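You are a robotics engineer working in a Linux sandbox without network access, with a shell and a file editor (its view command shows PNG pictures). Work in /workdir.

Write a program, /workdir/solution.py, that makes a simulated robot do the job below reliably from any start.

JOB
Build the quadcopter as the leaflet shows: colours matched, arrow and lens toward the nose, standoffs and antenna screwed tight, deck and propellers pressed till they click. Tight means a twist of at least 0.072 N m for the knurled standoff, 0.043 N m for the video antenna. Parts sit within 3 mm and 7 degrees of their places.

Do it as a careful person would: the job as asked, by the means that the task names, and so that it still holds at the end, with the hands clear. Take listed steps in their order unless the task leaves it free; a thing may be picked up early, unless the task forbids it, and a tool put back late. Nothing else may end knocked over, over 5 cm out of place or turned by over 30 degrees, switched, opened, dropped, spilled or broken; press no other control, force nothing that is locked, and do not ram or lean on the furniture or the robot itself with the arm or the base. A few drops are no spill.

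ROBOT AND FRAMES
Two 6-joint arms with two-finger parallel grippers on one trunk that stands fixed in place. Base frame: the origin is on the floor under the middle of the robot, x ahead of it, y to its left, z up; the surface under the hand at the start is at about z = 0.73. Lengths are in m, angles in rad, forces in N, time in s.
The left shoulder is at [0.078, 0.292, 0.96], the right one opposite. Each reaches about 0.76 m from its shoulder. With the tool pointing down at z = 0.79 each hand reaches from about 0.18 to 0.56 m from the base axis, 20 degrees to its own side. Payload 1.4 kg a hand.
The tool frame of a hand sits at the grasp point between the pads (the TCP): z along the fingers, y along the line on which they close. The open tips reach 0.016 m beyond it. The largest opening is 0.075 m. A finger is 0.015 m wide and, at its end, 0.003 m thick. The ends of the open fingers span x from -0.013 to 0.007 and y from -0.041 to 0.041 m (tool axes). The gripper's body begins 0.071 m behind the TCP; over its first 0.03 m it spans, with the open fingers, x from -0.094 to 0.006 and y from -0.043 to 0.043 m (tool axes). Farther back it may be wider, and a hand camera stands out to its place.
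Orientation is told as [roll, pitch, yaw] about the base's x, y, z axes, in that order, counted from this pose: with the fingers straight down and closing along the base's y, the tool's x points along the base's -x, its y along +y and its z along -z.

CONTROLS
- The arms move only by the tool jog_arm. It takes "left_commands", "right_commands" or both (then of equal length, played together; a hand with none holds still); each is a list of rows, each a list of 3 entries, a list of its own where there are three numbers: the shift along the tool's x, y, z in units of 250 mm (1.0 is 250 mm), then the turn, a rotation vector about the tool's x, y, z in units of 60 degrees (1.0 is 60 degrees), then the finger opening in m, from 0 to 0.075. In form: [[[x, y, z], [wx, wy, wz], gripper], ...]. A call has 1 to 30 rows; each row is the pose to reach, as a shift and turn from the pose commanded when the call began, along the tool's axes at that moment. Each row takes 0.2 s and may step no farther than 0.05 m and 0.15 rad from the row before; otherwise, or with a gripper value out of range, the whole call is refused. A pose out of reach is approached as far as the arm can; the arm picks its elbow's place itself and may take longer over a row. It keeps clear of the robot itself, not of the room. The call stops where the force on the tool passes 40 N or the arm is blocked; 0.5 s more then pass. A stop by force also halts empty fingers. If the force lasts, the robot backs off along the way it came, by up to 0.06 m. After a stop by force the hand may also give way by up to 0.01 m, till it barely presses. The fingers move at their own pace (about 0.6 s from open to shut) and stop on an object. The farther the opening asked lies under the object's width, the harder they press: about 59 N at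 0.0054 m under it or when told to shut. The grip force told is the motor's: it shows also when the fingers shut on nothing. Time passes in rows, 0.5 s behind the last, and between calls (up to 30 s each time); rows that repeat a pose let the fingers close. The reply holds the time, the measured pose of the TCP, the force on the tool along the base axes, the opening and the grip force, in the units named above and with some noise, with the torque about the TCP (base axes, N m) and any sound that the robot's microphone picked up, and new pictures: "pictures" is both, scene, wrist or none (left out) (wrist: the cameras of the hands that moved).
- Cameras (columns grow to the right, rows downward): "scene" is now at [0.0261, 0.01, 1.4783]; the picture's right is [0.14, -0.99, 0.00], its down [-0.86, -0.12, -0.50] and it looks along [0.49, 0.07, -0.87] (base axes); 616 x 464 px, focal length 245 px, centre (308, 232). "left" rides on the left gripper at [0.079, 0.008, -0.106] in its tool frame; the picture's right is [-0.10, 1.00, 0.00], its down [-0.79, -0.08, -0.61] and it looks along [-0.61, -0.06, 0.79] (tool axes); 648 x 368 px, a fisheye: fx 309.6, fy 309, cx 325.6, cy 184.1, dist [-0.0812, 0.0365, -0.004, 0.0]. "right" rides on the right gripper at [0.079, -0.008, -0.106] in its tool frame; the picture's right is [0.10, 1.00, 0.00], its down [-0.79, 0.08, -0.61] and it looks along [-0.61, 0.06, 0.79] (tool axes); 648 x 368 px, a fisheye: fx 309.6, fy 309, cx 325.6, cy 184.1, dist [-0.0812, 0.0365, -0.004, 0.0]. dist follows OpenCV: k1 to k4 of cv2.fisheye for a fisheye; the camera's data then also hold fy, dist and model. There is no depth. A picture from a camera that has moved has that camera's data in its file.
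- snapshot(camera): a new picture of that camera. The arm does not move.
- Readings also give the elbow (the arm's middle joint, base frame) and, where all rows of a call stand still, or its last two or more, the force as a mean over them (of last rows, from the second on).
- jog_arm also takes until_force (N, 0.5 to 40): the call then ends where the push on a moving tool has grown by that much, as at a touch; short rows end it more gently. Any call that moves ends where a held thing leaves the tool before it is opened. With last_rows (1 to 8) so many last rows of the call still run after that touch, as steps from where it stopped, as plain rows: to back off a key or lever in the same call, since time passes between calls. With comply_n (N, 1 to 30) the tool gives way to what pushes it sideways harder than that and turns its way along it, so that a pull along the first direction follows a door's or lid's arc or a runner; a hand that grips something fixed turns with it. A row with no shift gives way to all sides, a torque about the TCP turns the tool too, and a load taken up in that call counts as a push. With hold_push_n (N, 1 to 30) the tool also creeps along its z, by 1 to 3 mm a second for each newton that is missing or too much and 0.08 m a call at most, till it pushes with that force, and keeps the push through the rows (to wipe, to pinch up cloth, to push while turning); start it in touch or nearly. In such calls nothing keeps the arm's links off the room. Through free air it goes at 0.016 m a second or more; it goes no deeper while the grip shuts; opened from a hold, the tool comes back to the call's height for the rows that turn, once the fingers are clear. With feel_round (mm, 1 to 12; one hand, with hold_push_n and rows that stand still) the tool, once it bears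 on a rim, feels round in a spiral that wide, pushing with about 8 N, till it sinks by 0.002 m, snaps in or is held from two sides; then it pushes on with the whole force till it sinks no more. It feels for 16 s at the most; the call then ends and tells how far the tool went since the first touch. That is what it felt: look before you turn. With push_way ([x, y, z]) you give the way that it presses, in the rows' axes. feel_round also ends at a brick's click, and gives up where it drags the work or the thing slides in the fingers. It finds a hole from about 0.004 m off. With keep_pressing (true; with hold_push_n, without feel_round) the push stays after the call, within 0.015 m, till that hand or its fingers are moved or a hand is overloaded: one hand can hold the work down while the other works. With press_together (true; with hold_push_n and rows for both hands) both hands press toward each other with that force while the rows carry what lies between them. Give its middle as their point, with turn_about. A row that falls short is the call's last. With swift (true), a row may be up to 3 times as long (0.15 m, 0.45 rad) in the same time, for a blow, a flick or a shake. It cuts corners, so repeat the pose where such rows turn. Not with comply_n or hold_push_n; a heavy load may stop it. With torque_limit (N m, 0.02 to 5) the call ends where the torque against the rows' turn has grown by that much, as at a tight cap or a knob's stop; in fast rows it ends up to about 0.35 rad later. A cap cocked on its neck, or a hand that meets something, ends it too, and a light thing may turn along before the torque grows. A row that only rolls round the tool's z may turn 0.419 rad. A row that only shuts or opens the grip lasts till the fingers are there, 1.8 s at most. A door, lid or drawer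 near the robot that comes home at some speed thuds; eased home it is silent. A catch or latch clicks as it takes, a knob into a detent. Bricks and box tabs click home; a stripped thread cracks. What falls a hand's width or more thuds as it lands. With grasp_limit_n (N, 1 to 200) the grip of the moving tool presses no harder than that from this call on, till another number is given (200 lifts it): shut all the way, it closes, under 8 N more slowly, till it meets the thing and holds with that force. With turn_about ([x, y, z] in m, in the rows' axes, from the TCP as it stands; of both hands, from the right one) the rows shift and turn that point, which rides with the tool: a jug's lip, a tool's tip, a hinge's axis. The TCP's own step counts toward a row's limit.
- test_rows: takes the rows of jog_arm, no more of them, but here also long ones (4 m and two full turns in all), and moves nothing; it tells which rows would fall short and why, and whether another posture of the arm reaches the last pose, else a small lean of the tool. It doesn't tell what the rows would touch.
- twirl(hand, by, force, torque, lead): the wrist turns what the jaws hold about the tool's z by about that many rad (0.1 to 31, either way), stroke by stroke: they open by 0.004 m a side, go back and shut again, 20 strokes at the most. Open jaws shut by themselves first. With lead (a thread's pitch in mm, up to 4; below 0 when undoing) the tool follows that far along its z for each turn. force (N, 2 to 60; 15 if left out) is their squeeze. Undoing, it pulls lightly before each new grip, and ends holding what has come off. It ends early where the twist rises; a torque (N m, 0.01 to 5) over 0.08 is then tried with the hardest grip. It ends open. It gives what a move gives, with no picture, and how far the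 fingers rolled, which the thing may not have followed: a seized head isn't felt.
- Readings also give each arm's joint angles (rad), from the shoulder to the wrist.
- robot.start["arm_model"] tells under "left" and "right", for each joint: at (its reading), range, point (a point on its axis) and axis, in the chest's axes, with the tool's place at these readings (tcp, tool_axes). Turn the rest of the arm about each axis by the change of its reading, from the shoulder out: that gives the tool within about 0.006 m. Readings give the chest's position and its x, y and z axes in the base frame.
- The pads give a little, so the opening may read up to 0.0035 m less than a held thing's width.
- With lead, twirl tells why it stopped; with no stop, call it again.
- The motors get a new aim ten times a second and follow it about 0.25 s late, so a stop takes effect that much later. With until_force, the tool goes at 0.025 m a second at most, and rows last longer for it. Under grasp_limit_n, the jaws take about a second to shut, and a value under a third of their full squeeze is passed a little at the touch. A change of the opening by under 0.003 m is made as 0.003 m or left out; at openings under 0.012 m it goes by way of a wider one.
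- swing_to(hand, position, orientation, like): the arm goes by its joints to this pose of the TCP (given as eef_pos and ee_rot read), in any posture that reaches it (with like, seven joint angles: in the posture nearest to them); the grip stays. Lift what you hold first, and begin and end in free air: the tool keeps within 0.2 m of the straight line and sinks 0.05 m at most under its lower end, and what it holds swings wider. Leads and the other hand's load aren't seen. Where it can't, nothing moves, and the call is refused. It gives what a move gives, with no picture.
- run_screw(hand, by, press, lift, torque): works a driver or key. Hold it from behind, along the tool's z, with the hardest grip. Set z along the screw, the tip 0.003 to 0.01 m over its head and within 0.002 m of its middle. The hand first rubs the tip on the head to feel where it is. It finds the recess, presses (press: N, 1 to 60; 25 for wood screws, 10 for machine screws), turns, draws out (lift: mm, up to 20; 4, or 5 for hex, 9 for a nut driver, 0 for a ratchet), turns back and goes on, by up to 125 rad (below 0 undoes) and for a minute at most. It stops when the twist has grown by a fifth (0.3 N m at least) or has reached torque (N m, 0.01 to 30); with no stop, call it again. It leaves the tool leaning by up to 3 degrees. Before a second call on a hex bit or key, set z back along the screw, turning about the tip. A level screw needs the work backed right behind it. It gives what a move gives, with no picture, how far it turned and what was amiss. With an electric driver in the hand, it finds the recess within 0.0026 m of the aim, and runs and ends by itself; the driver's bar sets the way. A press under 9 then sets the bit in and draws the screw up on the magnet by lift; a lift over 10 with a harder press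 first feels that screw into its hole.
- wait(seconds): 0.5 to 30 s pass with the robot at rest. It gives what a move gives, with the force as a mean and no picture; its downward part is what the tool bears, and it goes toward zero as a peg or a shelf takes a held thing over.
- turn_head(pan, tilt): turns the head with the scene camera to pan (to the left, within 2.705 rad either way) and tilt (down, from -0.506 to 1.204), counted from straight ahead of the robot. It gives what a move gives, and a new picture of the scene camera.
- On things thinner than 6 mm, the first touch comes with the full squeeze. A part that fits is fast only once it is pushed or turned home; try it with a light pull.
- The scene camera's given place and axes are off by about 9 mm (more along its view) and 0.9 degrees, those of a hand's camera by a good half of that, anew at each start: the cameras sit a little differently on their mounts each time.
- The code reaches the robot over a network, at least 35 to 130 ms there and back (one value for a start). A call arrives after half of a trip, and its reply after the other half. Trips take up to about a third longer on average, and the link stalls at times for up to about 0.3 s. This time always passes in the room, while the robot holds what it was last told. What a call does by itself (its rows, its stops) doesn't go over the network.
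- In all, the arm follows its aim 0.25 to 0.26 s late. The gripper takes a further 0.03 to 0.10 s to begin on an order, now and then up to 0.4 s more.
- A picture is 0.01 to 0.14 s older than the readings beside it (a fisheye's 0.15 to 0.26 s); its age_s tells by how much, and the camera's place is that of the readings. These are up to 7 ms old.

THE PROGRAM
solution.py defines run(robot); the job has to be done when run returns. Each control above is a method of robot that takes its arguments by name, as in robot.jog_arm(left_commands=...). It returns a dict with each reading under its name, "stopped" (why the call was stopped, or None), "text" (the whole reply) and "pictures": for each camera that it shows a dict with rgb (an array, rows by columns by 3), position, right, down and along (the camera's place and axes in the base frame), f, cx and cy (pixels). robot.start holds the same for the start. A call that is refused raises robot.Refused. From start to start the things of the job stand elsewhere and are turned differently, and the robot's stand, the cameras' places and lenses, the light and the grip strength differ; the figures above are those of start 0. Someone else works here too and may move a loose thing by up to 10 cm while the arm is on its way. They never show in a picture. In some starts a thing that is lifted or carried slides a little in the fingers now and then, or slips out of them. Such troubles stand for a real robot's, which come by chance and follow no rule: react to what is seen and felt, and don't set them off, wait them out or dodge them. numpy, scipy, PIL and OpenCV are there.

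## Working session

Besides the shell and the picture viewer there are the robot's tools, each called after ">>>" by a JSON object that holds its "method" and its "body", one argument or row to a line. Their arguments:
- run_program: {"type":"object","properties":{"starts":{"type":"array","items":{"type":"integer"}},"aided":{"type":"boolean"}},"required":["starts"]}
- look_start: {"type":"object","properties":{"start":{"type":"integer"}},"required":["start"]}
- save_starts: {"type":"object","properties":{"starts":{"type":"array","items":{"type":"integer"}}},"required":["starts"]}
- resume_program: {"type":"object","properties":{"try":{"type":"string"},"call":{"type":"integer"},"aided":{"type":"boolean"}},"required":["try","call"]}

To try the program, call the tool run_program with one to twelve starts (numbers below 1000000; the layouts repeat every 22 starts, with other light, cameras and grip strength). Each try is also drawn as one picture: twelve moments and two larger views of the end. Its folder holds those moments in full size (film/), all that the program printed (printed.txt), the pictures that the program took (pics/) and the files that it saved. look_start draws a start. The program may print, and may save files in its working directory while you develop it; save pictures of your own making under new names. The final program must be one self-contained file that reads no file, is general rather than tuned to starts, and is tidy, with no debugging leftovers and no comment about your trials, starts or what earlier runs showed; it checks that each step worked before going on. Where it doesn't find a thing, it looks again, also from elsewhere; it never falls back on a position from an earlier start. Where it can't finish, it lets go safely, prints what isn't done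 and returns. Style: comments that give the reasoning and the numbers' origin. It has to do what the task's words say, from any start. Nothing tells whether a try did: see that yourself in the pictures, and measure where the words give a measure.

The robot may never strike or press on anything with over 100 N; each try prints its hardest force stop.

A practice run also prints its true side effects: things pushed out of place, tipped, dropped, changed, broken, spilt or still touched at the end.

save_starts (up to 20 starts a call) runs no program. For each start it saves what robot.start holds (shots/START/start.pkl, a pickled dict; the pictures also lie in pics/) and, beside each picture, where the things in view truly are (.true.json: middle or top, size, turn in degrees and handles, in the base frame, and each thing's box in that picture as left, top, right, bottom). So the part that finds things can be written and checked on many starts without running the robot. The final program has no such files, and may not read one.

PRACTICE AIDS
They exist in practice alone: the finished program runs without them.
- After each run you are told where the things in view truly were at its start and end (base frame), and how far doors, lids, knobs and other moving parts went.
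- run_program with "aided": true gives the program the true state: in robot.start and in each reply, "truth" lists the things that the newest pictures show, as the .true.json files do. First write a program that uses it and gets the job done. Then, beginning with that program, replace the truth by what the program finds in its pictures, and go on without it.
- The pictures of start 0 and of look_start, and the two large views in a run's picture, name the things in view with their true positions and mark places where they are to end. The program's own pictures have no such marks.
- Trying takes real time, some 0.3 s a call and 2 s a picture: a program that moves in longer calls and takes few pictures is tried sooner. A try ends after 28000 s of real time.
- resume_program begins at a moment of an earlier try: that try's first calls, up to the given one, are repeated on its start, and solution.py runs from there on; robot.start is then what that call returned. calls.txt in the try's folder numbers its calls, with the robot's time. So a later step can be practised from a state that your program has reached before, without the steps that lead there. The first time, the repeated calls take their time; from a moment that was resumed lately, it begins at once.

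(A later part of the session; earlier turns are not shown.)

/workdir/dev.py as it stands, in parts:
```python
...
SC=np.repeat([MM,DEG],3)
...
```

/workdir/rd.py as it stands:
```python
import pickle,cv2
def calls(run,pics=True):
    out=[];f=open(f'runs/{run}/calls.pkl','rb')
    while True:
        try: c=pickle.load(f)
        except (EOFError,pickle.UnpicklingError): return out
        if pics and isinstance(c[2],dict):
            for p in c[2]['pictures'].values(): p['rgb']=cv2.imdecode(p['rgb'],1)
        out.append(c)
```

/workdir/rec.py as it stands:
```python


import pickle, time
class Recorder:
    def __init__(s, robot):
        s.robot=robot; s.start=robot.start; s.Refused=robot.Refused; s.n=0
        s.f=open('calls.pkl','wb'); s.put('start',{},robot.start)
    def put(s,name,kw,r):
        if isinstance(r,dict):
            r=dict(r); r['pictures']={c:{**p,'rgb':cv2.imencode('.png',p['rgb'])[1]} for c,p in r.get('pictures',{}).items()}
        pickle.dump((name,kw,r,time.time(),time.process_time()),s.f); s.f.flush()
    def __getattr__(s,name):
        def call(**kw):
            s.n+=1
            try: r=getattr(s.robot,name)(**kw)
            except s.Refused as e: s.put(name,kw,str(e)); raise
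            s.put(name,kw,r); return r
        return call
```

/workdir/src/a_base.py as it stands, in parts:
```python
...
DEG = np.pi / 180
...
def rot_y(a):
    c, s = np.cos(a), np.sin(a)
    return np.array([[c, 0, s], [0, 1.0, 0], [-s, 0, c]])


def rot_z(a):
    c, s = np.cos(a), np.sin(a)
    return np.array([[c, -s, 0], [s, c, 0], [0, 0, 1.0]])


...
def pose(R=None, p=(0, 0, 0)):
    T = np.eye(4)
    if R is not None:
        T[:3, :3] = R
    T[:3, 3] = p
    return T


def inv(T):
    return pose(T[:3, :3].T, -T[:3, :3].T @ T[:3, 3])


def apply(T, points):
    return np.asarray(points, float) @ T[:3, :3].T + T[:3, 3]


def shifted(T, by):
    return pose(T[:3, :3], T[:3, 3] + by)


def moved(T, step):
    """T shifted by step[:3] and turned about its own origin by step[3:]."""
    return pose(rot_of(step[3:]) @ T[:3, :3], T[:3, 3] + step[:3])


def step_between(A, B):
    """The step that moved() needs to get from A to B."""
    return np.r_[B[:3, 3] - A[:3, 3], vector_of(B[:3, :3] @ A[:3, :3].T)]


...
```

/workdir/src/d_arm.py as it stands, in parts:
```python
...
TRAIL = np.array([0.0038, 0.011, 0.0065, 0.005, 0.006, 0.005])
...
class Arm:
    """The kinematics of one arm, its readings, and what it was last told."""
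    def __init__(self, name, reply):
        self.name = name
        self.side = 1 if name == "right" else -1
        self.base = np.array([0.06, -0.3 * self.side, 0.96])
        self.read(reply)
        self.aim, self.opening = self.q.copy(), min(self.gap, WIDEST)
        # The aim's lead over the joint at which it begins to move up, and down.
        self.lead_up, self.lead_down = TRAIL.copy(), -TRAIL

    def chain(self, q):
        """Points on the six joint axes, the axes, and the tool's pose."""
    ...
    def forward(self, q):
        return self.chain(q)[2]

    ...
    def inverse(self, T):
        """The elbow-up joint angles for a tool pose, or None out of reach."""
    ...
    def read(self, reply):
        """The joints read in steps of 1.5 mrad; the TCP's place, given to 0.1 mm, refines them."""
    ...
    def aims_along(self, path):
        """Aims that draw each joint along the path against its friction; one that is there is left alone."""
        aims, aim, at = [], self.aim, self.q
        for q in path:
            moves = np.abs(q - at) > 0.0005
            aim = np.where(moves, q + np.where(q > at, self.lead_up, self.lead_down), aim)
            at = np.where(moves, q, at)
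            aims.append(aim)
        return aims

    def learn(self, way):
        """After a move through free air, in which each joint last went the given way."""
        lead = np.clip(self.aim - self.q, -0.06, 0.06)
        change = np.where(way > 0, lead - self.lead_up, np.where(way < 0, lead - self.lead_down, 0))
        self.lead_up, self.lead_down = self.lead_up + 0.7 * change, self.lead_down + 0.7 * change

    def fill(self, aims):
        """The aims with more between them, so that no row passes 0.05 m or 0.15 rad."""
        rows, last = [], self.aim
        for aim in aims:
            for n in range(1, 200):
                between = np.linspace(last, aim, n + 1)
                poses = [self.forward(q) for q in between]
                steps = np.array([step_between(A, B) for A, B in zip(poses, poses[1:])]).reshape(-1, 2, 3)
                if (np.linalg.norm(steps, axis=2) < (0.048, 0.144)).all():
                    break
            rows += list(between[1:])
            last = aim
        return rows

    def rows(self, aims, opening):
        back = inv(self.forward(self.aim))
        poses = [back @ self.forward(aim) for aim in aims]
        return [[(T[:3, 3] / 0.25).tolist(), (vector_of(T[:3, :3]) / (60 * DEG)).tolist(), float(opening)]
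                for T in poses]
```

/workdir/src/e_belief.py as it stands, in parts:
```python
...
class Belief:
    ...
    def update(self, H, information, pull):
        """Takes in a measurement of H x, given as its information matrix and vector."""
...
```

```bash
cd /workdir && cat > t3.py <<'E'
exec(open('dev.py').read())
O=pickle.load(open('v/cam0.pkl','rb'));O.update(pickle.load(open('v/cam1.pkl','rb')))
st=calls('007_start0',False)[0][2]
for s in range(12):
  for j,n in enumerate(('left','right')):
    a=Arm(n,st);D=[O[s,k] for k in range(j,16,2)];row=[[],[],[]]
    for d in D:
        e=step_between(a.forward(d[1])@d[4],d[2]);ax=a.chain(d[1])[1];v=np.linalg.solve(ax[3:].T,e[3:])/DEG
        for i in range(3): row[i].append('%4.1f'%v[i] if sum(x>.45 for x in d[5])>=3 else '   .')
    print('%2d'%s,n[0],' | '.join(' '.join(r) for r in row))
print(np.array([O[0,k][1] for k in range(1,16,2)]))
E
./py t3.py; sed -n 1,60p kerr.py | head -50
```

```text
 0 l -2.1 -2.3    . -1.7 -1.4 -2.1 -2.3 -1.6 |  0.7  0.7    .  0.6  0.9  0.7  0.6  0.6 | -0.7 -1.0    . -0.8 -0.7 -1.0 -0.8 -0.6
 0 r  2.5    .    .    .    .    .    .    . | -1.5    .    .    .    .    .    .    . |  0.5    .    .    .    .    .    .    .
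 1 l  3.4  3.3  5.6    .    .    .  3.8  3.6 |  2.0  1.5  1.5    .    .    .  1.1  0.9 |  1.6  1.7  1.8    .    .    .  1.6  1.7
 1 r  0.1  0.4    .    .    .  0.6    .  0.2 | -1.5 -1.1    .    .    . -1.6    . -2.0 | -0.7 -0.6    .    .    . -0.8    . -0.8
 2 l  2.8  2.7    .    .    .    .    .  2.4 |  1.7  1.6    .    .    .    .    .  1.1 | -1.1 -0.8    .    .    .    .    . -0.8
 2 r  3.8  3.2    .    .    .    .  3.3  3.7 |  2.5  1.8    .    .    .    .  1.6  1.8 | -2.2 -2.9    .    .    .    . -2.9 -3.1
 3 l -0.3 -0.2  0.3  0.5    .  0.3 -0.1 -0.4 | -0.8 -1.3 -1.4 -1.0    . -1.1 -1.6 -1.8 |  0.6  0.3  0.2  0.3    .  0.2  0.5  0.5
 3 r    . -0.6 -0.3 -0.0    .    .    .    . |    .  3.0  2.9  2.6    .    .    .    . |    . -1.3 -1.3 -1.3    .    .    .    .
 4 l  1.4  1.3  1.2    .    .  1.2  0.7  0.7 | -2.2 -2.8 -2.8    .    . -2.9 -3.2 -3.3 |  1.4  0.9  0.9    .    .  1.0  1.2  1.3
 4 r  0.3  0.4    .    .    .    .    .    . | -0.1 -0.3    .    .    .    .    .    . | -3.5 -3.4    .    .    .    .    .    .
 5 l -3.1 -3.2 -4.6 -1.8    .    . -2.8 -3.6 |  1.6  1.3  1.1  0.8    .    .  1.1  1.1 | -3.4 -3.6 -3.3 -3.6    .    . -3.7 -3.4
 5 r  2.9  2.9  5.7  2.5    .    .    .    . |  1.7  1.1  1.2  1.0    .    .    .    . | -1.0 -1.3 -1.3 -1.3    .    .    .    .
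 6 l  2.3  2.8  2.6    .    .    .  2.7  2.2 |  1.3  0.7  0.1    .    .    .  0.3 -0.3 | -1.4 -1.4 -1.7    .    .    . -1.5 -1.5
 6 r  1.0  1.0  1.5    .    .  1.7  1.0    . | -0.2 -0.1 -0.3    .    . -0.5 -0.3    . |  0.9  0.7  0.9    .    .  0.8  0.7    .
 7 l  3.0  3.0  4.8    .    .  3.2  3.4  3.1 |  1.8  1.9  1.8    .    .  1.1  1.1  1.0 |  1.5  1.4  1.3    .    .  1.5  1.5  1.5
 7 r -1.9 -1.5 -1.3 -1.2    .    . -1.5    . |  1.0  0.7  0.6  0.5    .    .  0.1    . | -1.1 -1.1 -1.0 -1.0    .    . -1.8    .
 8 l -0.6 -0.7 -0.3    .    . -0.8 -0.8 -0.7 |  0.0 -0.4 -0.3    .    . -0.5 -0.8 -1.1 | -0.5 -0.8 -0.5    .    . -0.5 -0.9 -1.1
 8 r    .  1.7  2.2    .  1.9  1.8    .    . |    .  2.2  2.0    .  1.7  2.1    .    . |    . -4.5 -4.4    . -4.1 -3.9    .    .
 9 l  1.8  2.0  2.8    .    .  2.1  1.9  1.7 |  0.1 -0.6 -0.8    .    . -1.3 -1.2 -1.5 | -0.2 -0.5 -0.5    .    . -0.4 -0.5 -0.6
 9 r    .  2.8  4.7  2.5    .    .    .    . |    .  0.5  0.2  0.6    .    .    .    . |    . -2.4 -2.5 -2.4    .    .    .    .
10 l -0.0  0.1 -0.1    .    .  0.1 -0.0  0.9 |  2.2  2.0  2.0    .    .  1.5  1.3  1.4 |  1.6  1.2  1.1    .    .  1.2  1.1  1.0
10 r    .    . -0.6    .    . -0.1    .    . |    .    .  0.3    .    . -0.3    .    . |    .    . -2.1    .    . -2.4    .    .
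11 l  0.4  0.3    .    .    .    .  0.2  0.1 | -0.2 -0.5    .    .    .    . -0.8 -0.9 |  2.6  2.5    .    .    .    .  2.5  2.5
11 r  4.1  4.1    .    .    .    .    .    . |  1.9  1.5    .    .    .    .    .    . | -3.9 -3.9    .    .    .    .    .    .
[[ 0.56 -0.04  1.93  1.25  1.57  0.56]
 [ 0.39  0.43  1.34  1.3   1.6   0.39]
 [ 0.31  0.85  0.6   1.48  1.65  0.3 ]
 [ 0.17  0.69  0.79  1.21  1.64  0.16]
 [-0.17  0.63  0.89  1.17  1.55 -0.04]
 [-0.19  0.6   0.97  1.28  1.53 -0.11]
 [-0.27  0.29  1.51  1.21  1.47 -0.23]
 [-0.28  0.21  1.62  1.22  1.48 -0.25]]
exec(open('geo.py').read())
import pickle
from scipy.optimize import least_squares
import lib0
obs=pickle.load(open('v/obs.pkl','rb'))
NOM={'left':pose(np.array([[-0.09747,-0.787,-0.6092],[0.99524,-0.07716,-0.05956],[-0.00013,-0.61211,0.79077]]),(0.0795,0.0076,-0.106)),'right':pose(np.array([[0.09744,-0.78697,-0.60925],[0.99524,0.07681,0.05996],[-0.00039,-0.6122,0.79071]]),(0.0794,-0.0079,-0.1067))}
np.set_printoptions(precision=1,suppress=True,linewidth=170)
for run in('005_start12','005_start34','005_start56'):
  for h in('right','left'):
    O=[o for o in obs if o['run']==run and o['hand']==h];names=sorted({o['name'] for o in O})
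    for o in O:
        Tt=o['cam']@inv(NOM[h]);o['q']=lib0.ik(h,Tt[:3,3],Tt[:3,:3]);C=np.linalg.inv(o['H'])*.6**2+np.diag(np.repeat([.3e-3,.2*DEG],3)**2);o['L']=np.linalg.cholesky(np.linalg.inv(C)).T
    def raw(x):
        out=[]
        for o in O:
            p,R=lib0.fk(h,o['q']+x[:6]*DEG);Tc=pose(R,p)@moved(NOM[h],x[6:12]*np.repeat([MM,DEG],3));k=12+3*names.index(o['name'])
            Tw=moved(o['Tw'],np.array([x[k]*MM,x[k+1]*MM,0,0,0,x[k+2]*DEG]));out.append(step_between(inv(Tc)@Tw,o['T']))
        return out
    def res(x):
        pr=np.r_[x[:6]/2,x[6:9]/5,x[9:12]/.5,np.concatenate([x[12+3*k:15+3*k]/([10,10,5] if n=='deck' else [.6,.6,.4]) for k,n in enumerate(names)])]
        return np.r_[np.concatenate([o['L']@r for o,r in zip(O,raw(x))]),pr]
    x0=np.zeros(12+3*len(names));s=least_squares(res,x0,loss='soft_l1',f_scale=2)
    sc=np.repeat([MM,DEG],3)
    print(run,h,len(O),'dq',s.x[:6],'mount',s.x[6:12],'\n   mad before',np.median(np.abs(raw(x0)),0)/sc,'after',np.median(np.abs(raw(s.x)),0)/sc,'p90',np.percentile(np.abs(raw(s.x)),90,0)/sc)
```

```bash
cd /workdir && cat > t3.py <<'E'
exec(open('dev.py').read())
for s in range(12):
  L=pickle.load(open(f'runs/007_start{s}/log.pkl','rb'))
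  C=calls(f'007_start{s}',False)
  for k in (4,5): print(s,L[k][0][0],((L[k][4]-L[k][3])*1e3).round(0),((L[k+2][4]-L[k+2][3])*1e3).round(0),C[3][2][L[k][0]+'_ft_force'],C[3][2][L[k][0]+'_wrist_torque'])
print(L[4][3],C[3][2]['text'][:600])
E
./py t3.py
```

```text
0 l [  1.  -5. -19.  13.  -6.   4.] [ 1. 15. -4.  9. -3.  4.] [2.2, -0.8, 2.5] [0.0, 0.02, 0.01]
0 r [ 4.  6.  1. -4. -3.  5.] [-2.  8. 16. -8.  2.  5.] [-1.2, 0.2, -1.0] [0.0, 0.02, 0.02]
1 l [  4. -30.  50. -39.  -2.   6.] [  3.  24. -31.  18.   3.   4.] [-5.8, 1.7, -2.8] [-0.05, -0.09, 0.01]
1 r [ -1. -19.  13.  -3.  -7.   3.] [  1.  29. -28.  14.  -1.   2.] [-3.0, -0.8, -1.7] [0.0, 0.0, 0.0]
2 l [  5. -23.  37. -27.  -4.  11.] [-1.  2. 14. -9.  4.  1.] [-5.7, 1.6, -2.7] [-0.05, -0.05, -0.04]
2 r [  1. -36.  57. -40.  -7.   6.] [ -0.  14. -15.  14.  -5.   5.] [-4.7, -0.4, -2.7] [0.07, -0.07, 0.0]
3 l [  4.   0. -11.   3.  -4.   7.] [ 6. 11.  0.  0.  7.  8.] [-3.2, 0.3, -0.9] [-0.02, 0.01, 0.0]
3 r [  4.  -5.  -7.   4. -10.   7.] [ -1.  24. -30.  19.  -5.   2.] [0.8, -0.3, 0.0] [-0.02, 0.04, 0.01]
4 l [ -2. -45.  77. -45.  -7.   4.] [ 2. 19.  5. -3. -3.  6.] [-4.1, 0.6, -1.6] [-0.05, -0.01, 0.01]
4 r [ 6. -9.  2. -2. -3.  9.] [  3.  23. -24.  11.   0.   9.] [-0.1, 0.3, -0.1] [0.04, 0.0, -0.01]
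5 l [  3.  19. -51.  38.  -5.  11.] [  5.   5.  49. -14.   3.  13.] [2.2, -0.7, 1.2] [-0.02, 0.0, 0.02]
5 r [  3.   6. -21. -36.  -8.   1.] [-0. -0.  0. -1. -8.  9.] [-5.1, -1.1, -2.6] [0.09, -0.2, -0.01]
6 l [  1.  -3.  13. -12.  -4.   2.] [ -4.  17. -24.  17.   4.   1.] [-1.1, 0.3, -1.0] [-0.02, -0.06, 0.05]
6 r [ 12.   6. -36.  21.  -4.  15.] [  3.  32. -38.  32.   1.  10.] [-1.8, -0.4, -0.9] [0.0, -0.02, -0.03]
7 l [  1. -30.  40. -41.  -9.   2.] [ -1.  19. -25.  17.  -7.   5.] [-4.8, 1.2, -2.7] [-0.07, -0.09, 0.03]
7 r [  4. -20.  23.  -9.  -5.  10.] [-0. 13. -0.  1. -4.  4.] [-2.2, -0.7, -1.1] [0.03, -0.01, 0.0]
8 l [ 2. -7.  2. -1. -2.  3.] [ 3.  8.  8. -8.  7. 12.] [2.3, -0.3, 0.8] [0.0, 0.02, 0.02]
8 r [-4.  1.  6.  3. -4.  4.] [ -9.  -7.  26. -11.  -4.   0.] [-2.9, -1.5, -1.9] [0.0, -0.01, -0.04]
9 l [ -1. -17.  31. -19.  -6.  -1.] [-4. 12. -4.  6. -3. -2.] [-4.4, 1.0, -2.2] [-0.04, -0.01, -0.01]
9 r [  1.  -9.  17. -24.  -9.   6.] [-3.  3.  9. -7. -2.  5.] [-5.1, -1.7, -3.2] [0.03, -0.07, 0.0]
10 l [  1. -11.  -9.  10.  -5.   5.] [ -1.  20. -34.  26.   0.   7.] [-2.7, 1.3, -2.6] [-0.02, 0.01, 0.01]
10 r [  1. -12.   3.   1.  -6.   1.] [-4. 10.  8. -5. -4.  1.] [-3.2, -0.9, -1.6] [0.02, -0.01, -0.01]
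11 l [  0.   3. -13.   9.  -7.   4.] [ -4.  19. -12.   9.  -3.   1.] [1.3, -1.8, 0.7] [0.0, -0.01, 0.01]
11 r [  4. -12. -16. -92.  -4.   2.] [  2.  16. -34.  17.   1.   7.] [-7.3, -2.3, -3.2] [0.09, -0.29, -0.01]
[0.3  0.84 0.61 1.47 1.65 0.29] clock: 4.7
left_eef_pos: [0.5042, 0.1635, 0.9829]
left_ee_rot: [0.005, -0.236, 0.0]
left_ft_force: [1.3, -1.8, 0.7]
left_wrist_torque: [0.0, -0.01, 0.01]
left_finger_gap: 0.075
left_finger_force: 0.1
left_joint angles: [0.297, 0.845, 0.0, 0.593, 1.478, 1.644, 0.29]
left_elbow: [0.268, 0.236, 1.1349]
right_eef_pos: [0.5256, -0.1534, 0.9953]
right_ee_rot: [0.032, -0.349, -0.005]
right_ft_force: [-7.3, -2.3, -3.2]
right_wrist_torque: [0.09, -0.29, -0.01]
right_finger_gap: 0.075
right_finger_force: 0.1
right_joint angles: [0.304, 0.824, 0.0, 0.592, 1.382, 1.646, 0.291]
right_elbow: [0.2641, -0.236
```

```bash
cd /workdir && cat > t3.py <<'E'
exec(open('dev.py').read())
E=[];F=[]
for s in range(12):
  L=pickle.load(open(f'runs/007_start{s}/log.pkl','rb'))[16:]
  C=calls(f'007_start{s}',False);A={n:Arm(n,C[0][2]) for n in('left','right')}
  for j in range(2):
    l=L[j::2];a=A[l[0][0]]
    e=np.array([step_between(a.forward(x[1]),a.forward(x[4]))/SC for x in l]);E.append(e);F.append([(x[4]-x[1])*1e3 for x in l])
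E=np.array(E);F=np.array(F)
print('rms xy',np.sqrt((E[:,:,:2]**2).sum(2).mean(0)).round(1));print('max xy',np.sqrt((E[:,:,:2]**2).sum(2).max(0)).round(1));print('rms z ',np.sqrt((E[:,:,2]**2).mean(0)).round(1));print('rms a ',np.sqrt((E[:,:,3:]**2).sum(2).mean(0)).round(1))
s=3;L=pickle.load(open(f'runs/007_start{s}/log.pkl','rb'))[16::2]
for x in L[:16]: print('want',((x[1]-x[2])*1e3).round(1),'lead',((x[3]-x[1])*1e3).round(1),'miss',((x[4]-x[1])*1e3).round(1))
E
./py t3.py
```

```text
rms xy [13.7  4.6  1.9  1.6  1.6  1.3  1.4  1.6  1.5  1.5  1.4  1.5  2.3  1.5  1.7  1.6  1.7  1.8  1.8  2.6  1.6  1.8  1.9  1.5]
max xy [33.6 11.1  3.9  3.3  3.4  2.2  3.3  2.6  3.2  2.5  2.9  3.6  4.8  3.3  2.7  2.6  3.7  3.2  3.8  5.   3.3  3.5  4.8  2.4]
rms z  [3.2 2.2 1.  1.2 1.1 0.9 0.8 1.1 1.3 1.1 0.8 0.9 1.9 1.5 1.5 1.7 2.1 1.5 1.8 1.9 2.8 1.7 1.5 1.8]
rms a  [3.5 1.3 0.5 0.4 0.4 0.4 0.4 0.4 0.4 0.4 0.4 0.4 0.4 0.4 0.4 0.4 0.5 0.5 0.4 0.6 0.5 0.5 0.5 0.4]
want [ 826.1  622.4 -496.9 -128.1   -2.4  713.4] lead [  5.3  12.4   1.8 -14.6  -7.3   5.1] miss [  6.7  -7.8  30.4 -23.8  -8.5   7.5]
want [ -6.7   7.8 -30.4  23.8   8.5  -7.5] lead [ -7.   17.9 -19.5  12.1  10.7 -10.2] miss [  0.5  13.8 -13.6   8.8   5.1  -4.3]
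want [ -0.5 -13.8  13.6  -8.8  -5.1   4.3] lead [ -7.  -13.8   3.   -4.1  -4.9   2.9] miss [-1.7  3.   3.9 -5.2 -3.8 -0.4]
want [ 1.7 -3.  -3.9  5.2  3.8  0.4] lead [  0.3 -15.9 -12.7   9.5   9.7   2.9] miss [ 2.4 -7.4 -1.2  8.3  5.2 -0.3]
want [ -3.8   5.   21.2 -25.8  -5.2  -1.2] lead [-9.  11.3  1.2 -6.3 -5.9 -6.9] miss [-7.2 -3.5  8.6 -8.  -4.8 -4.9]
want [ 7.2  3.5 -8.6  8.   4.8  4.9] lead [  3.6  13.8 -17.9   9.3   9.5   6.6] miss [-0.2 -2.2  0.4  2.2  9.1  2.1]
want [ 0.2  2.2 -0.4 -2.2 -9.1 -2.1] lead [  3.6  15.3 -17.9  -2.3  -8.9  -4.9] miss [ 0.6 -1.7  0.6 -5.9 -3.3  0.9]
want [-0.6  1.7 -0.6  5.9  3.3 -0.9] lead [ -3.9  16.5 -18.1  11.9   5.4  -5.5] miss [-3.5  1.2 -2.5  0.1  0.3 -0.9]
want [  1.    0.8  15.7 -15.3  -0.3  -1.6] lead [ 6.2 15.7 -3.4  1.8  5.4 -4.9] miss [ 3.7  1.8 -5.1  2.5  0.5 -0.4]
want [-3.7 -1.8  5.1 -2.5 -0.5  0.4] lead [-4.  -7.6  0.2  0.   5.4 -4.9] miss [-2.8  1.5 -4.9  4.9  0.2 -0.4]
want [ 2.8 -1.5  4.9 -4.9 -0.2  0.4] lead [ 5.5 -8.6  3.7 -3.4  5.4 -4.9] miss [ 1.9  1.3 -3.8  4.2  0.4 -0.4]
want [-1.9 -1.3  3.8 -4.2 -0.4  0.4] lead [-3.4 -9.5  6.3 -6.4  5.4 -4.9] miss [-2.3  1.8 -3.2  4.5 -0.  -3.3]
want [-183.9  337.6 -600.4  259.7    0.  -600.1] lead [-1.8 11.2 -4.5  0.5  5.4 -4.6] miss [  2.8 -16.4  37.5 -19.6   5.4   3.9]
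want [ -2.8  16.4 -37.5  19.6  -5.4  -3.9] lead [ -3.8  22.7 -30.7  14.2  -6.8  -7.4] miss [ 1.  -1.9  0.9 -0.2 -1.7 -4. ]
want [-1.   1.9 -0.9  0.2  1.7  4. ] lead [ -4.5  24.1 -31.3  14.2   6.4   5.4] miss [ -0.3  10.1 -20.2  11.2   2.5   0.9]
want [  0.3 -10.1  20.2 -11.2  -2.5  -0.9] lead [-4.5 -5.  -4.2  4.4 -7.4 -5.2] miss [-0.3  2.8  5.4 -0.6 -1.5 -1.1]
```

```bash
cd /workdir && cat > t3.py <<'E'
exec(open('dev.py').read())
from scipy.optimize import least_squares
def grav(a,q):
    P,ax,T=a.chain(q);com=[(P[1]+P[2])/2,(P[2]+P[3])/2,P[4],apply(T,[-.03,0,-.1])];m=[1.5,1,.4,.7]
    return np.array([sum(mm*np.cross(c-P[j],[0,0,-9.8])@ax[j] for i,(c,mm) in enumerate(zip(com,m)) if i+1>=min(j,4)) for j in range(6)])
RA=[];W=[];G=[]
for s in range(12):
  L=pickle.load(open(f'runs/007_start{s}/log.pkl','rb'))
  C=calls(f'007_start{s}',False);A={n:Arm(n,C[0][2]) for n in('left','right')}
  for j in range(2):
    l=L[j::2];a=A[l[0][0]];l=[x for k,x in enumerate(l) if k!=2 and np.abs(x[4]-x[2]).min()>-1 ]
    way=np.array([np.where(np.abs(x[4]-x[2])>.003,np.sign(x[4]-x[2]),0) for x in l]);Ts=[a.forward(x[3]) for x in l];Q=np.array([x[4] for x in l])
    w=np.where(way!=0,1,.3);w[:8]*=2;p0=a.forward(a.q)
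    def raw(x):
        D=moved(p0,x[:6])@inv(p0)
        return np.array([a.inverse(D@T) for T in Ts])-x[6:]-TRAIL*way-Q
    out=[]
    for so in(1e-5,.05):
        x=least_squares(lambda x:np.r_[(raw(x)*w).ravel()/.003,x[:6]/.02,x[6:]/so],np.zeros(12),loss='soft_l1').x;r=raw(x);out.append((x,r))
    print('%2d'%s,a.name[0],'A',(out[0][0][:6]/SC).round(1),'rms %.1f'%(1e3*np.sqrt((out[0][1][way!=0]**2).mean())),'B %.1f'%(1e3*np.sqrt((out[1][1][way!=0]**2).mean())),(out[1][0][6:]/DEG).round(1))
E
./py t3.py
```

```text
 0 l A [-0.5  0.6 -0.3  0.1  0.2 -0. ] rms 7.2 B 6.8 [-0.  -0.3 -0.2  0.3  0.1 -0.1]
 0 r A [ 5.1 -1.9 -1.9 -0.1 -0.4 -0.9] rms 17.4 B 16.0 [ 0.7 -0.6  1.  -1.9  1.1  0. ]
 1 l A [ 0.3 -0.9  0.2  0.1 -0.1  0.1] rms 7.6 B 6.9 [ 0.4 -0.3 -0.8  0.9 -0.5  0.6]
 1 r A [ 1.4 -0.3  0.9 -0.  -0.2  0.2] rms 5.5 B 5.2 [-0.2 -0.  -0.4  0.2 -0.1 -0.2]
 2 l A [-0.9  0.3 -0.5 -0.   0.1  0.1] rms 4.6 B 4.6 [ 0.1  0.2 -0.1  0.1  0.1  0. ]
 2 r A [ 0.4 -0.5  0.1 -0.   0.  -0. ] rms 4.7 B 4.4 [ 0.1 -0.4 -0.3  0.4 -0.3  0.1]
 3 l A [-1.   0.6 -0.5  0.   0.4  0. ] rms 7.8 B 7.7 [ 0.1 -0.3  0.5  0.1  0.4 -0. ]
 3 r A [ 0.  -0.7  0.6  0.   0.1 -0.2] rms 5.1 B 4.9 [ 0.4 -0.2 -0.9  0.9 -0.4  0.5]
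 4 l A [ 0.8  0.1 -0.7  0.  -0.1  0.2] rms 5.9 B 5.3 [ 0.1 -0.2  0.4 -0.6 -0.5  0.1]
 4 r A [ 2.3 -3.4 -3.2 -0.7  0.3 -0.6] rms 12.5 B 11.7 [ 0.9 -0.8 -0.4  0.5  0.8  0.7]
 5 l A [-1.3 -1.  -0.7  0.   0.1  0.3] rms 6.7 B 5.6 [ 0.2  0.3  0.6 -0.7 -0.2  0.2]
 5 r A [ 0.  -0.2 -0.5  0.   0.  -0. ] rms 5.0 B 4.9 [-0.1  0.2  0.4 -0.3  0.  -0.2]
 6 l A [-0.2  0.6 -0.1  0.   0.3  0.1] rms 5.8 B 5.6 [ 0.1 -0.1 -0.4  0.6 -0.   0. ]
 6 r A [-0.1 -0.4 -0.2 -0.1  0.2 -0.1] rms 6.7 B 5.7 [ 0.5 -0.5 -1.5  1.8 -0.3  0.6]Traceback (most recent call last):
  File "/workdir/t3.py", line 19, in <module>
    x=least_squares(lambda x:np.r_[(raw(x)*w).ravel()/.003,x[:6]/.02,x[6:]/so],np.zeros(12),loss='soft_l1').x;r=raw(x);out.append((x,r))
      ~~~~~~~~~~~~~^^^^^^^^^^^^^^^^^^^^^^^^^^^^^^^^^^^^^^^^^^^^^^^^^^^^^^^^^^^^^^^^^^^^^^^^^^^^^^^^^^^^^^^^
    return func(*args, **kwargs)
    result = trf(vector_fun.fun, vector_fun.jac, x0, f0, J0, lb, ub, ftol, xtol,
                 gtol, max_nfev, x_scale, loss_function, tr_solver,
                 tr_options.copy(), verbose, callback=callback_wrapped)
    return trf_no_bounds(
        fun, jac, x0, f0, J0, ftol, xtol, gtol, max_nfev, x_scale,
        loss_function, tr_solver, tr_options, verbose, callback=callback)
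    f_new = fun(x_new)
    self._update_fun()
    ~~~~~~~~~~~~~~~~^^
    self.f = self.fun_wrapped(xp_copy(self.x))
             ~~~~~~~~~~~~~~~~^^^^^^^^^^^^^^^^^
    return np.atleast_1d(self.fun(x))
                         ~~~~~~~~^^^
    return self.f(x, *self.args, **self.kwargs)
           ~~~~~~^^^^^^^^^^^^^^^^^^^^^^^^^^^^^^
  File "/workdir/t3.py", line 19, in <lambda>
    x=least_squares(lambda x:np.r_[(raw(x)*w).ravel()/.003,x[:6]/.02,x[6:]/so],np.zeros(12),loss='soft_l1').x;r=raw(x);out.append((x,r))
                                    ~~~^^^
  File "/workdir/t3.py", line 16, in raw
    return np.array([a.inverse(D@T) for T in Ts])-x[6:]-TRAIL*way-Q
           ~~~~~~~~^^^^^^^^^^^^^^^^^^^^^^^^^^^^^^
ValueError: setting an array element with a sequence. The requested array has an inhomogeneous shape after 1 dimensions. The detected shape was (31,) + inhomogeneous part.
```

```bash
cd /workdir && cat > t3.py <<'E'
exec(open('dev.py').read())
for s,j in((2,0),(4,1),(0,1)):
  L=pickle.load(open(f'runs/007_start{s}/log.pkl','rb'))[j::2];C=calls(f'007_start{s}',False);a=Arm(L[0][0],C[0][2])
  f=lambda v:' '.join('%5.0f'%(x*1e3) for x in v)
  print(s)
  for k,(p,x) in enumerate(zip(L,L[1:])):
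    if k<(31 if s==2 else 10): print('%2d dq'%(k+1),f(x[4]-x[2]),'| daim',f(x[3]-p[3]),'| aim-q',f(x[3]-x[4]),'|',(step_between(a.forward(x[4]),a.forward(x[3]))/SC).round(1)[:3])
E
./py t3.py; cat runs/007_start0/printed.txt runs/007_start4/printed.txt
```

```text
2
 1 dq  -169   483  -609    63    37  -177 | daim  -168   491  -614    68    48  -172 | aim-q    -8    10    -8     5     9   -10 | [ 2.4  4.4 -1.5]
 2 dq   -96   376  -676   136    44   -97 | daim   -93   389  -706   157    39   -98 | aim-q    -5    23   -37    27     4   -11 | [ 0.8  3.7 -1.1]
 3 dq  -135  -110   121  -224    -4  -150 | daim  -128  -135   144  -241   -12  -140 | aim-q     1    -2   -14     9    -4    -1 | [-0.4 -1.   4.5]
 4 dq  -352   -50    98   -36   -89  -182 | daim  -352   -70   120   -55   -93  -188 | aim-q     1   -22     9   -10    -7    -7 | [ 0.1 -1.5  7.9]
 5 dq   -32   -54   140   106    -5   -44 | daim   -36   -46   129   126    -3   -42 | aim-q    -3   -14    -2    10    -5    -5 | [-2.6 -0.   6.1]
 6 dq   -90  -325   522   -47     9   -85 | daim   -89  -317   522   -55    18   -87 | aim-q    -1    -6    -3     2     4    -8 | [-0.3  1.4  2.5]
 7 dq   -89  -358   443    17    15  -100 | daim   -90  -355   439    19    13   -93 | aim-q    -2    -3    -7     3     2    -0 | [0.8 1.2 2.3]
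 8 dq   842   623  -502  -137   -12   732 | daim   843   643  -509  -140   -14   735 | aim-q    -0    16   -14    -0    -0     3 | [ 2.9 -1.4 -2.7]
 9 dq    -6    -1    -0     9    11    -7 | daim   -12   -23    16    13    18   -13 | aim-q    -6    -5     2     5     7    -3 | [0.3 3.7 1.5]
10 dq    -1    -0     5   -10    -3     8 | daim     0     0     3   -13   -14    12 | aim-q    -5    -5     1     2    -4     1 | [0.3 1.1 1.8]
11 dq     3     1    -1    11     0   -12 | daim     8     0     0    14     0   -14 | aim-q    -1    -6     1     5    -5    -1 | [-1.3  0.   2.1]
12 dq    -9     1    15   -18    -4     4 | daim   -11    -2    20   -31     0    13 | aim-q    -2    -9     6    -7    -1     8 | [ 0.8 -0.1  1.6]
13 dq     6    -4     9    -7     3     0 | daim    12    -3     4    -3    12     1 | aim-q     3    -8     1    -3     8     8 | [ 0.8 -0.6  2.2]
14 dq    -5    -2    -4    10     4     3 | daim    -8     0   -15    12     0     1 | aim-q    -0    -6   -10    -0     4     6 | [ 3.4 -1.   4.1]
15 dq     4     1     6   -12    -3    -1 | daim    10    22    14   -15   -12   -11 | aim-q     6    15    -2    -3    -4    -4 | [-1.1 -2.5 -4.7]
16 dq    -5     1    16   -17     0    -6 | daim   -10     2    10   -12     0    -3 | aim-q     1    16    -8     2    -4    -2 | [ 0.1 -1.2 -3.6]
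17 dq     5     1   -10    12    -0     4 | daim     9     1   -18    15     0    12 | aim-q     5    16   -16     5    -4     6 | [ 1.  -3.4 -1.9]
18 dq    -4     1     5   -12     1    -2 | daim   -10     0    15   -14     0   -11 | aim-q    -0    16    -6     4    -5    -3 | [-0.6 -0.2 -4. ]
19 dq     4     3    -5    14    -5     0 | daim     9     0   -14    15     0     0 | aim-q     4    13   -15     5    -0    -3 | [ 1.4 -2.1 -1.1]
20 dq  -193   332  -589   249     9  -602 | daim  -196   340  -601   259    15  -603 | aim-q     1    20   -27    15     5    -4 | [ 1.5  0.2 -2.1]
21 dq     5     1    -2     2    -7    -2 | daim    10     3    -8     6   -16    -1 | aim-q     6    22   -32    18    -3    -3 | [ 0.8 -3.4 -1.6]
22 dq    -3     4   -10     9     4     2 | daim    -9     2    -6     4    13    11 | aim-q     1    21   -28    13     6     6 | [ 1.9 -0.3 -2.1]
23 dq     6     2    -0    -6    -2    -2 | daim     9     0    14   -12   -14   -11 | aim-q     4    19   -14     7    -6    -3 | [-0.4 -2.6 -4.6]
24 dq    -3     3     8    -9    -2     4 | daim    -9   -22    16   -14     0    12 | aim-q    -2    -6    -6     3    -4     5 | [ 1.1 -0.1  3.7]
25 dq    -4    -0     1     0     5    -4 | daim     0    -3     6    -3    12   -11 | aim-q     2    -9    -1    -0     3    -2 | [ 0.7 -0.3  3.8]
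26 dq     7    -2    11    -4    -3     5 | daim     7    -3     5    -3   -15    12 | aim-q     2   -10    -6     1    -9     4 | [ 1.2 -2.8  5.5]
27 dq    -5    -5   -13     3    -5    -5 | daim   -10    -2   -15     0    -0   -12 | aim-q    -3    -7    -8    -2    -4    -3 | [2.9 0.2 4.7]
28 dq     8   -19    78   -39     4     9 | daim    19   -23    81   -36    15    22 | aim-q     8   -11    -6     2     7    10 | [ 1.1 -2.9  5.9]
29 dq     7    -2   -22     3     3     9 | daim     3    -2   -18     0     0     3 | aim-q     3   -11    -2    -2     3     4 | [ 1.4 -1.4  5.2]
30 dq    -5    -3    22    -3    -9    -9 | daim   -10    -1    23     0   -12   -14 | aim-q    -2    -9    -1     2     0    -1 | [0.7 0.5 4. ]
31 dq     4     1     0    -3    11     7 | daim     9    23   -18     0    16    13 | aim-q     3    13   -20     5     5     5 | [ 2.4 -1.4 -1. ]
4
 1 dq  -148   475  -599    59    29  -143 | daim  -157   483  -602    61    44  -157 | aim-q    -5    -2    12    -7     6    -8 | [ 0.2 -3.4 -2.3]
 2 dq   -96   376  -686   145    44  -107 | daim   -97   387  -700   153    41  -107 | aim-q    -6     9    -2     2     3    -9 | [ 1.1 -3.7 -3.2]
 3 dq  -136  -106   130  -238     5  -141 | daim  -133  -137   156  -251     2  -142 | aim-q    -3   -23    24   -11    -0    -9 | [-2.  -2.3  4.2]
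 4 dq  -355   -87   156   -69  -110  -206 | daim  -355   -75   126   -55  -110  -197 | aim-q    -3   -11    -6     3    -0    -0 | [-0.5 -1.4  6.6]
 5 dq   -18   -21    61   132    -2   -51 | daim   -37   -26    94   149    19   -33 | aim-q   -21   -16    26    20    21    18 | [-12.6  -9.6  -0.8]
 6 dq   -66  -330   558   -80   -22   -94 | daim   -99  -320   541   -50    14   -74 | aim-q   -54    -5     9    49    57    37 | [-21.6 -20.1   0.7]
 7 dq   -93  -319   384    35    -3   -89 | daim   -39  -314   375   -14   -60  -126 | aim-q     0     0     0     0     0     0 | [0. 0. 0.]
 8 dq   839   609  -462   -60   106   -65 | daim   858   607  -460   -70   102   -59 | aim-q    18    -2     2    -9    -4     6 | [-1.6  7.4 -0.5]
 9 dq    34    -8    18   -40   -37   -15 | daim    37   -33    15   -32   -46   -16 | aim-q    22   -26    -1    -1   -14     5 | [-2.8 10.1  8.8]
10 dq    13    -7   -12    -7    -8    -7 | daim    14    -5   -24    -4    -9    -6 | aim-q    22   -24   -13     1   -15     6 | [-1.2 11.7 10.8]
0
 1 dq  -172   467  -589    46    35  -169 | daim  -166   488  -613    66    47  -165 | aim-q    -0    18   -25    17     8    -3 | [ 2.3 -0.8 -0.1]
 2 dq   -85   421  -743   180    44   -95 | daim   -88   397  -718   167    40   -98 | aim-q    -4    -6    -1     4     3    -5 | [-0.1 -2.9  2.6]
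 3 dq  -138  -155   193  -266    -6  -141 | daim  -132  -158   178  -262   -12  -140 | aim-q     2    -8   -16     8    -2    -5 | [-0.   1.1  8.3]
 4 dq  -339   -68   102   -44   -97  -197 | daim  -353   -62   103   -47   -91  -195 | aim-q   -12    -2   -14     5     3    -3 | [-0.1 -6.7  5.1]
 5 dq   -23   -26    74   110   -13   -66 | daim   -46   -26   109   140    16   -38 | aim-q   -35    -2    21    35    32    25 | [-16.4 -16.7  -5.3]
 6 dq   -81  -311   544   -62   -58  -126 | daim  -106  -317   548   -44    18   -69 | aim-q   -60    -8    24    53   108    82 | [-29.  -26.7  -1.7]
 7 dq    -8   -82   112     0     2   -19 | daim    53   -73    87   -53  -106  -101 | aim-q     0     0     0     0     0     0 | [0. 0. 0.]
 8 dq   751   358  -150   -30   143   -65 | daim   770   356  -156   -37   144   -71 | aim-q    19    -2    -6    -7     0    -6 | [0.5 7.4 1.3]
 9 dq    40    -2   -22   -29   -37   -37 | daim    43   -34    -9   -35   -47   -37 | aim-q    22   -34     7   -12    -9    -7 | [-1.6  9.6  9.4]
10 dq    16   -16    12   -18    -3    -5 | daim    15   -11    19   -14    -9   -11 | aim-q    20   -29    15    -9   -15   -13 | [-4.7  8.1  6.2]
STOP stopped in row 3 (right hand): the arm was blocked; the commanded pose is now the measured one
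STOP stopped in row 3 (right hand): the arm was blocked; the commanded pose is now the measured one
STOP stopped in row 4 (right hand): the arm was blocked; the commanded pose is now the measured one
STOP stopped in row 4 (right hand): the arm was blocked; the commanded pose is now the measured one
```

```bash
cd /workdir && python3 - <<'E'
s=open('src/d_arm.py').read()
s=s.replace('''        # The aim's lead over the joint at which it begins to move up, and down.
        self.lead_up, self.lead_down = TRAIL.copy(), -TRAIL
''','')
s=s.replace("aim = np.where(moves, q + np.where(q > at, self.lead_up, self.lead_down), aim)","aim = np.where(moves, q + np.sign(q - at) * TRAIL, aim)")
a=s.index('    def learn(');b=s.index('    def fill(')
s=s[:a]+'''    def learn(self, way, gain):
        """The robot doesn't tell its aim, but in free air that lies just ahead of the way each joint last went."""
        aim = np.where(way == 0, np.clip(self.aim, self.q - TRAIL, self.q + TRAIL), self.q + way * TRAIL)
        self.aim = self.aim + gain * (aim - self.aim)

'''+s[b:]
open('src/d_arm.py','w').write(s)
E
cat > ex3.py <<'E'
def run(robot):
    robot=Recorder(robot)
    arms=[Arm(n,robot.start) for n in('left','right')];log=[]
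    def raw(A,tag,hold=0,**kw):
        A={a:a.fill(p) for a,p in A.items()};n=max(len(x) for x in A.values())+hold
        A={a:x+[x[-1]]*(n-len(x)) for a,x in A.items()}
        for k in range(0,n,30):
            r=robot.jog_arm(**{a.name+'_commands':a.rows(x[k:k+30],a.opening) for a,x in A.items()},**(kw if k+30>=n else {}))
            for a in A: a.aim=A[a][k:k+30][-1]
        for a in A:
            q0=a.q;a.read(r)
            if r['stopped'] or 'out of reach' in r['text']: print('STOP',tag,r['stopped']);a.aim=a.q.copy()
            log.append((tag,robot.n,a.name,q0,a.aim,a.q,a.force,a.torque))
        return r
    def go(goals,tag,hold=1,gain=.7,**kw):
        way={a:(p[-1]-([a.q]+p)[-2]) for a,p in goals.items()}
        raw({a:a.aims_along(p) for a,p in goals.items()},tag,hold,**kw)
        for a in goals: a.learn(np.where(np.abs(way[a])>.003,np.sign(way[a]),0),gain)
    D=np.diag([-1.,1,-1])
    def view(a,x,y,t,z=1.07,yaw=0):
        R=rot_z(-a.side*yaw*DEG)@rot_y(-t*DEG)@D
        return a.inverse(pose(R,np.array([x,-a.side*y,z])-R@[.079,0,-.106]))
    for x,y,t in((.16,.16,0),(.30,.15,5)): go({a:[view(a,x,y,t)] for a in arms},'cal',pictures='wrist')
    go({a:[view(a,.40,.16,14)] for a in arms},'p3',gain=0,pictures='wrist')
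    raw({a:[a.aim] for a in arms},'p3',hold=5,pictures='wrist')
    for q4 in(1.2,1.3,1.38,1.45,1.52,1.38):
        go({a:[np.array([.3,.62,.98,q4,1.6,.3])] for a in arms},'q4',gain=0,hold=3,pictures='wrist')
    rng=np.random.default_rng(1)
    for x,y in((.36,.03),(.44,.12)):
        T={a:pose(rot_z(.5)@D,(x,-a.side*(y+.08),.86)) for a in arms}
        go({a:[a.inverse(T[a])] for a in arms},'to')
        for name in('same','degauss','slow'):
            for k in range(6):
                A={}
                for a in arms:
                    q=a.inverse(shifted(T[a],rng.normal(0,.001,3)));d=TRAIL*[1,1,-1,1,1,1]
                    A[a]={'same':[q-2*d,q-2*d,q+d],'slow':[q-2*d,q-2*d,q-d,q,q+.5*d,q+d],'degauss':[q+d*f for f in(2,2,-1.7,-1.7,1.4,1.4,-1.1,-1.1,.8,.8,0)]}[name]
                raw(A,name)
    for a in arms:
        T=pose(D,(.33,-a.side*.2,.9));r=robot.swing_to(hand=a.name,position=[.33,-a.side*.2,.9],orientation=[0,0,0]);q0=a.q;a.read(r);a.aim=a.inverse(T)
        log.append(('swing',robot.n,a.name,q0,a.aim,a.q,a.force,a.torque))
    for k in(1,-1): go({a:[a.q+k*.04] for a in arms},'after',gain=0)
    pickle.dump(log,open('log.pkl','wb'))
E
cat src/a_base.py src/d_arm.py rec.py ex3.py > solution.py
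```

```text
(no output)
```

>>> {"method": "run_program", "body": {
  "starts": [11,5,1]
}}

```text
start 11: the program ran to its end; ended at 93 s after 52 calls; force stops 0; side effects: none; picture: runs/008_start11/film.png
truly, at the start (base frame, m): quadcopter frame middle [0.411, 0.151, 0.745], turned 172.0 degrees; red motor arm middle [0.568, 0.132, 0.748], turned 44.0 degrees; blue motor arm middle [0.279, 0.223, 0.748], turned -22.0 degrees; red motor arm middle [0.283, 0.102, 0.748], turned -53.0 degrees; blue motor arm middle [0.431, 0.447, 0.748], turned -115.0 degrees; arm clamp plate middle [0.288, -0.115, 0.743], turned 164.0 degrees; green power board middle [0.372, -0.403, 0.734], turned 53.0 degrees; flight controller middle [0.295, -0.227, 0.736], turned 95.0 degrees; nose camera middle [0.405, -0.034, 0.741], turned 180.0 degrees; radio receiver middle [0.321, -0.039, 0.739], turned -65.0 degrees; small flight battery middle [0.404, 0.017, 0.743], turned -90.0 degrees; red propeller middle [0.282, 0.402, 0.739], turned -42.0 degrees; blue propeller middle [0.264, 0.502, 0.739], turned -174.0 degrees; red propeller middle [0.43, 0.541, 0.739], turned 7.0 degrees; blue propeller middle [0.62, 0.479, 0.739], turned -25.0 degrees; knurled standoff middle [0.29, -0.353, 0.736], turned -37.0 degrees
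truly, at the end (base frame, m): quadcopter frame middle [0.411, 0.151, 0.745], turned 172.0 degrees; red motor arm middle [0.568, 0.132, 0.748], turned 44.0 degrees; blue motor arm middle [0.279, 0.223, 0.748], turned -22.0 degrees; red motor arm middle [0.283, 0.102, 0.748], turned -53.0 degrees; blue motor arm middle [0.431, 0.447, 0.748], turned -115.0 degrees; arm clamp plate middle [0.288, -0.115, 0.743], turned 164.0 degrees; green power board middle [0.372, -0.403, 0.734], turned 53.0 degrees; flight controller middle [0.295, -0.227, 0.736], turned 95.0 degrees; nose camera middle [0.405, -0.034, 0.741], turned 180.0 degrees; radio receiver middle [0.321, -0.039, 0.739], turned -65.0 degrees; small flight battery middle [0.404, 0.017, 0.743], turned -90.0 degrees; red propeller middle [0.282, 0.402, 0.739], turned -42.0 degrees; blue propeller middle [0.264, 0.502, 0.739], turned -174.0 degrees; red propeller middle [0.43, 0.541, 0.739], turned 7.0 degrees; blue propeller middle [0.62, 0.479, 0.739], turned -25.0 degrees; knurled standoff middle [0.29, -0.353, 0.736], turned -37.0 degrees

start 5: the program ran to its end; ended at 97 s after 52 calls; force stops 0; side effects: none; picture: runs/008_start5/film.png
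truly, at the start (base frame, m): quadcopter frame middle [0.315, -0.044, 0.745], turned 67.0 degrees; red motor arm middle [0.269, 0.102, 0.748], turned -130.0 degrees; blue motor arm middle [0.499, 0.143, 0.748], turned 170.0 degrees; red motor arm middle [0.349, 0.309, 0.748], turned -162.0 degrees; blue motor arm middle [0.548, 0.032, 0.748], turned -97.0 degrees; arm clamp plate middle [0.432, 0.067, 0.743], turned 91.0 degrees; green power board middle [0.224, -0.234, 0.734], turned -53.0 degrees; flight controller middle [0.562, -0.251, 0.736], turned -177.0 degrees; nose camera middle [0.664, -0.405, 0.741], turned 107.0 degrees; radio receiver middle [0.564, -0.088, 0.739], turned 178.0 degrees; small flight battery middle [0.273, -0.407, 0.743], turned 86.0 degrees; red propeller middle [0.627, 0.287, 0.739], turned 51.0 degrees; blue propeller middle [0.369, 0.431, 0.739], turned 173.0 degrees; red propeller middle [0.492, 0.024, 0.739], turned -92.0 degrees; blue propeller middle [0.229, 0.304, 0.739], turned 66.0 degrees; knurled standoff middle [0.498, -0.356, 0.736], turned -71.0 degrees
truly, at the end (base frame, m): quadcopter frame middle [0.315, -0.044, 0.745], turned 67.0 degrees; red motor arm middle [0.269, 0.102, 0.748], turned -130.0 degrees; blue motor arm middle [0.499, 0.143, 0.748], turned 170.0 degrees; red motor arm middle [0.349, 0.309, 0.748], turned -162.0 degrees; blue motor arm middle [0.548, 0.032, 0.748], turned -97.0 degrees; arm clamp plate middle [0.432, 0.067, 0.743], turned 91.0 degrees; green power board middle [0.224, -0.234, 0.734], turned -53.0 degrees; flight controller middle [0.562, -0.251, 0.736], turned -177.0 degrees; nose camera middle [0.664, -0.405, 0.741], turned 107.0 degrees; radio receiver middle [0.564, -0.088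, 0.739], turned 178.0 degrees; small flight battery middle [0.273, -0.407, 0.743], turned 86.0 degrees; red propeller middle [0.627, 0.287, 0.739], turned 51.0 degrees; blue propeller middle [0.369, 0.431, 0.739], turned 173.0 degrees; red propeller middle [0.492, 0.024, 0.739], turned -92.0 degrees; blue propeller middle [0.229, 0.304, 0.739], turned 66.0 degrees; knurled standoff middle [0.498, -0.356, 0.736], turned -71.0 degrees

start 1: the program ran to its end; ended at 93 s after 52 calls; force stops 0; side effects: none; picture: runs/008_start1/film.png
truly, at the start (base frame, m): quadcopter frame middle [0.317, -0.045, 0.745], turned 61.0 degrees; red motor arm middle [0.215, 0.145, 0.748], turned 107.0 degrees; blue motor arm middle [0.426, 0.26, 0.754], turned 97.0 degrees; red motor arm middle [0.448, 0.41, 0.748], turned 115.0 degrees; blue motor arm middle [0.581, 0.315, 0.748], turned 179.0 degrees; arm clamp plate middle [0.196, -0.348, 0.743], turned 145.0 degrees; green power board middle [0.487, -0.093, 0.734], turned -47.0 degrees; flight controller middle [0.281, -0.334, 0.736], turned 178.0 degrees; nose camera middle [0.665, -0.41, 0.741], turned 132.0 degrees; radio receiver middle [0.555, -0.29, 0.739], turned -17.0 degrees; small flight battery middle [0.418, -0.343, 0.743], turned -78.0 degrees; red propeller middle [0.326, 0.329, 0.739], turned -18.0 degrees; blue propeller middle [0.209, 0.326, 0.739], turned -100.0 degrees; red propeller middle [0.347, 0.104, 0.739], turned 12.0 degrees; blue propeller middle [0.508, 0.078, 0.739], turned -173.0 degrees; knurled standoff middle [0.567, -0.182, 0.736], turned 179.0 degrees
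truly, at the end (base frame, m): quadcopter frame middle [0.317, -0.045, 0.745], turned 61.0 degrees; red motor arm middle [0.215, 0.145, 0.748], turned 107.0 degrees; blue motor arm middle [0.426, 0.26, 0.754], turned 97.0 degrees; red motor arm middle [0.448, 0.41, 0.748], turned 115.0 degrees; blue motor arm middle [0.581, 0.315, 0.748], turned 179.0 degrees; arm clamp plate middle [0.196, -0.348, 0.743], turned 145.0 degrees; green power board middle [0.487, -0.093, 0.734], turned -47.0 degrees; flight controller middle [0.281, -0.334, 0.736], turned 178.0 degrees; nose camera middle [0.665, -0.41, 0.741], turned 132.0 degrees; radio receiver middle [0.555, -0.29, 0.739], turned -17.0 degrees; small flight battery middle [0.418, -0.343, 0.743], turned -78.0 degrees; red propeller middle [0.326, 0.329, 0.739], turned -18.0 degrees; blue propeller middle [0.209, 0.326, 0.739], turned -100.0 degrees; red propeller middle [0.347, 0.104, 0.739], turned 12.0 degrees; blue propeller middle [0.508, 0.078, 0.739], turned -173.0 degrees; knurled standoff middle [0.567, -0.182, 0.736], turned 179.0 degrees
```

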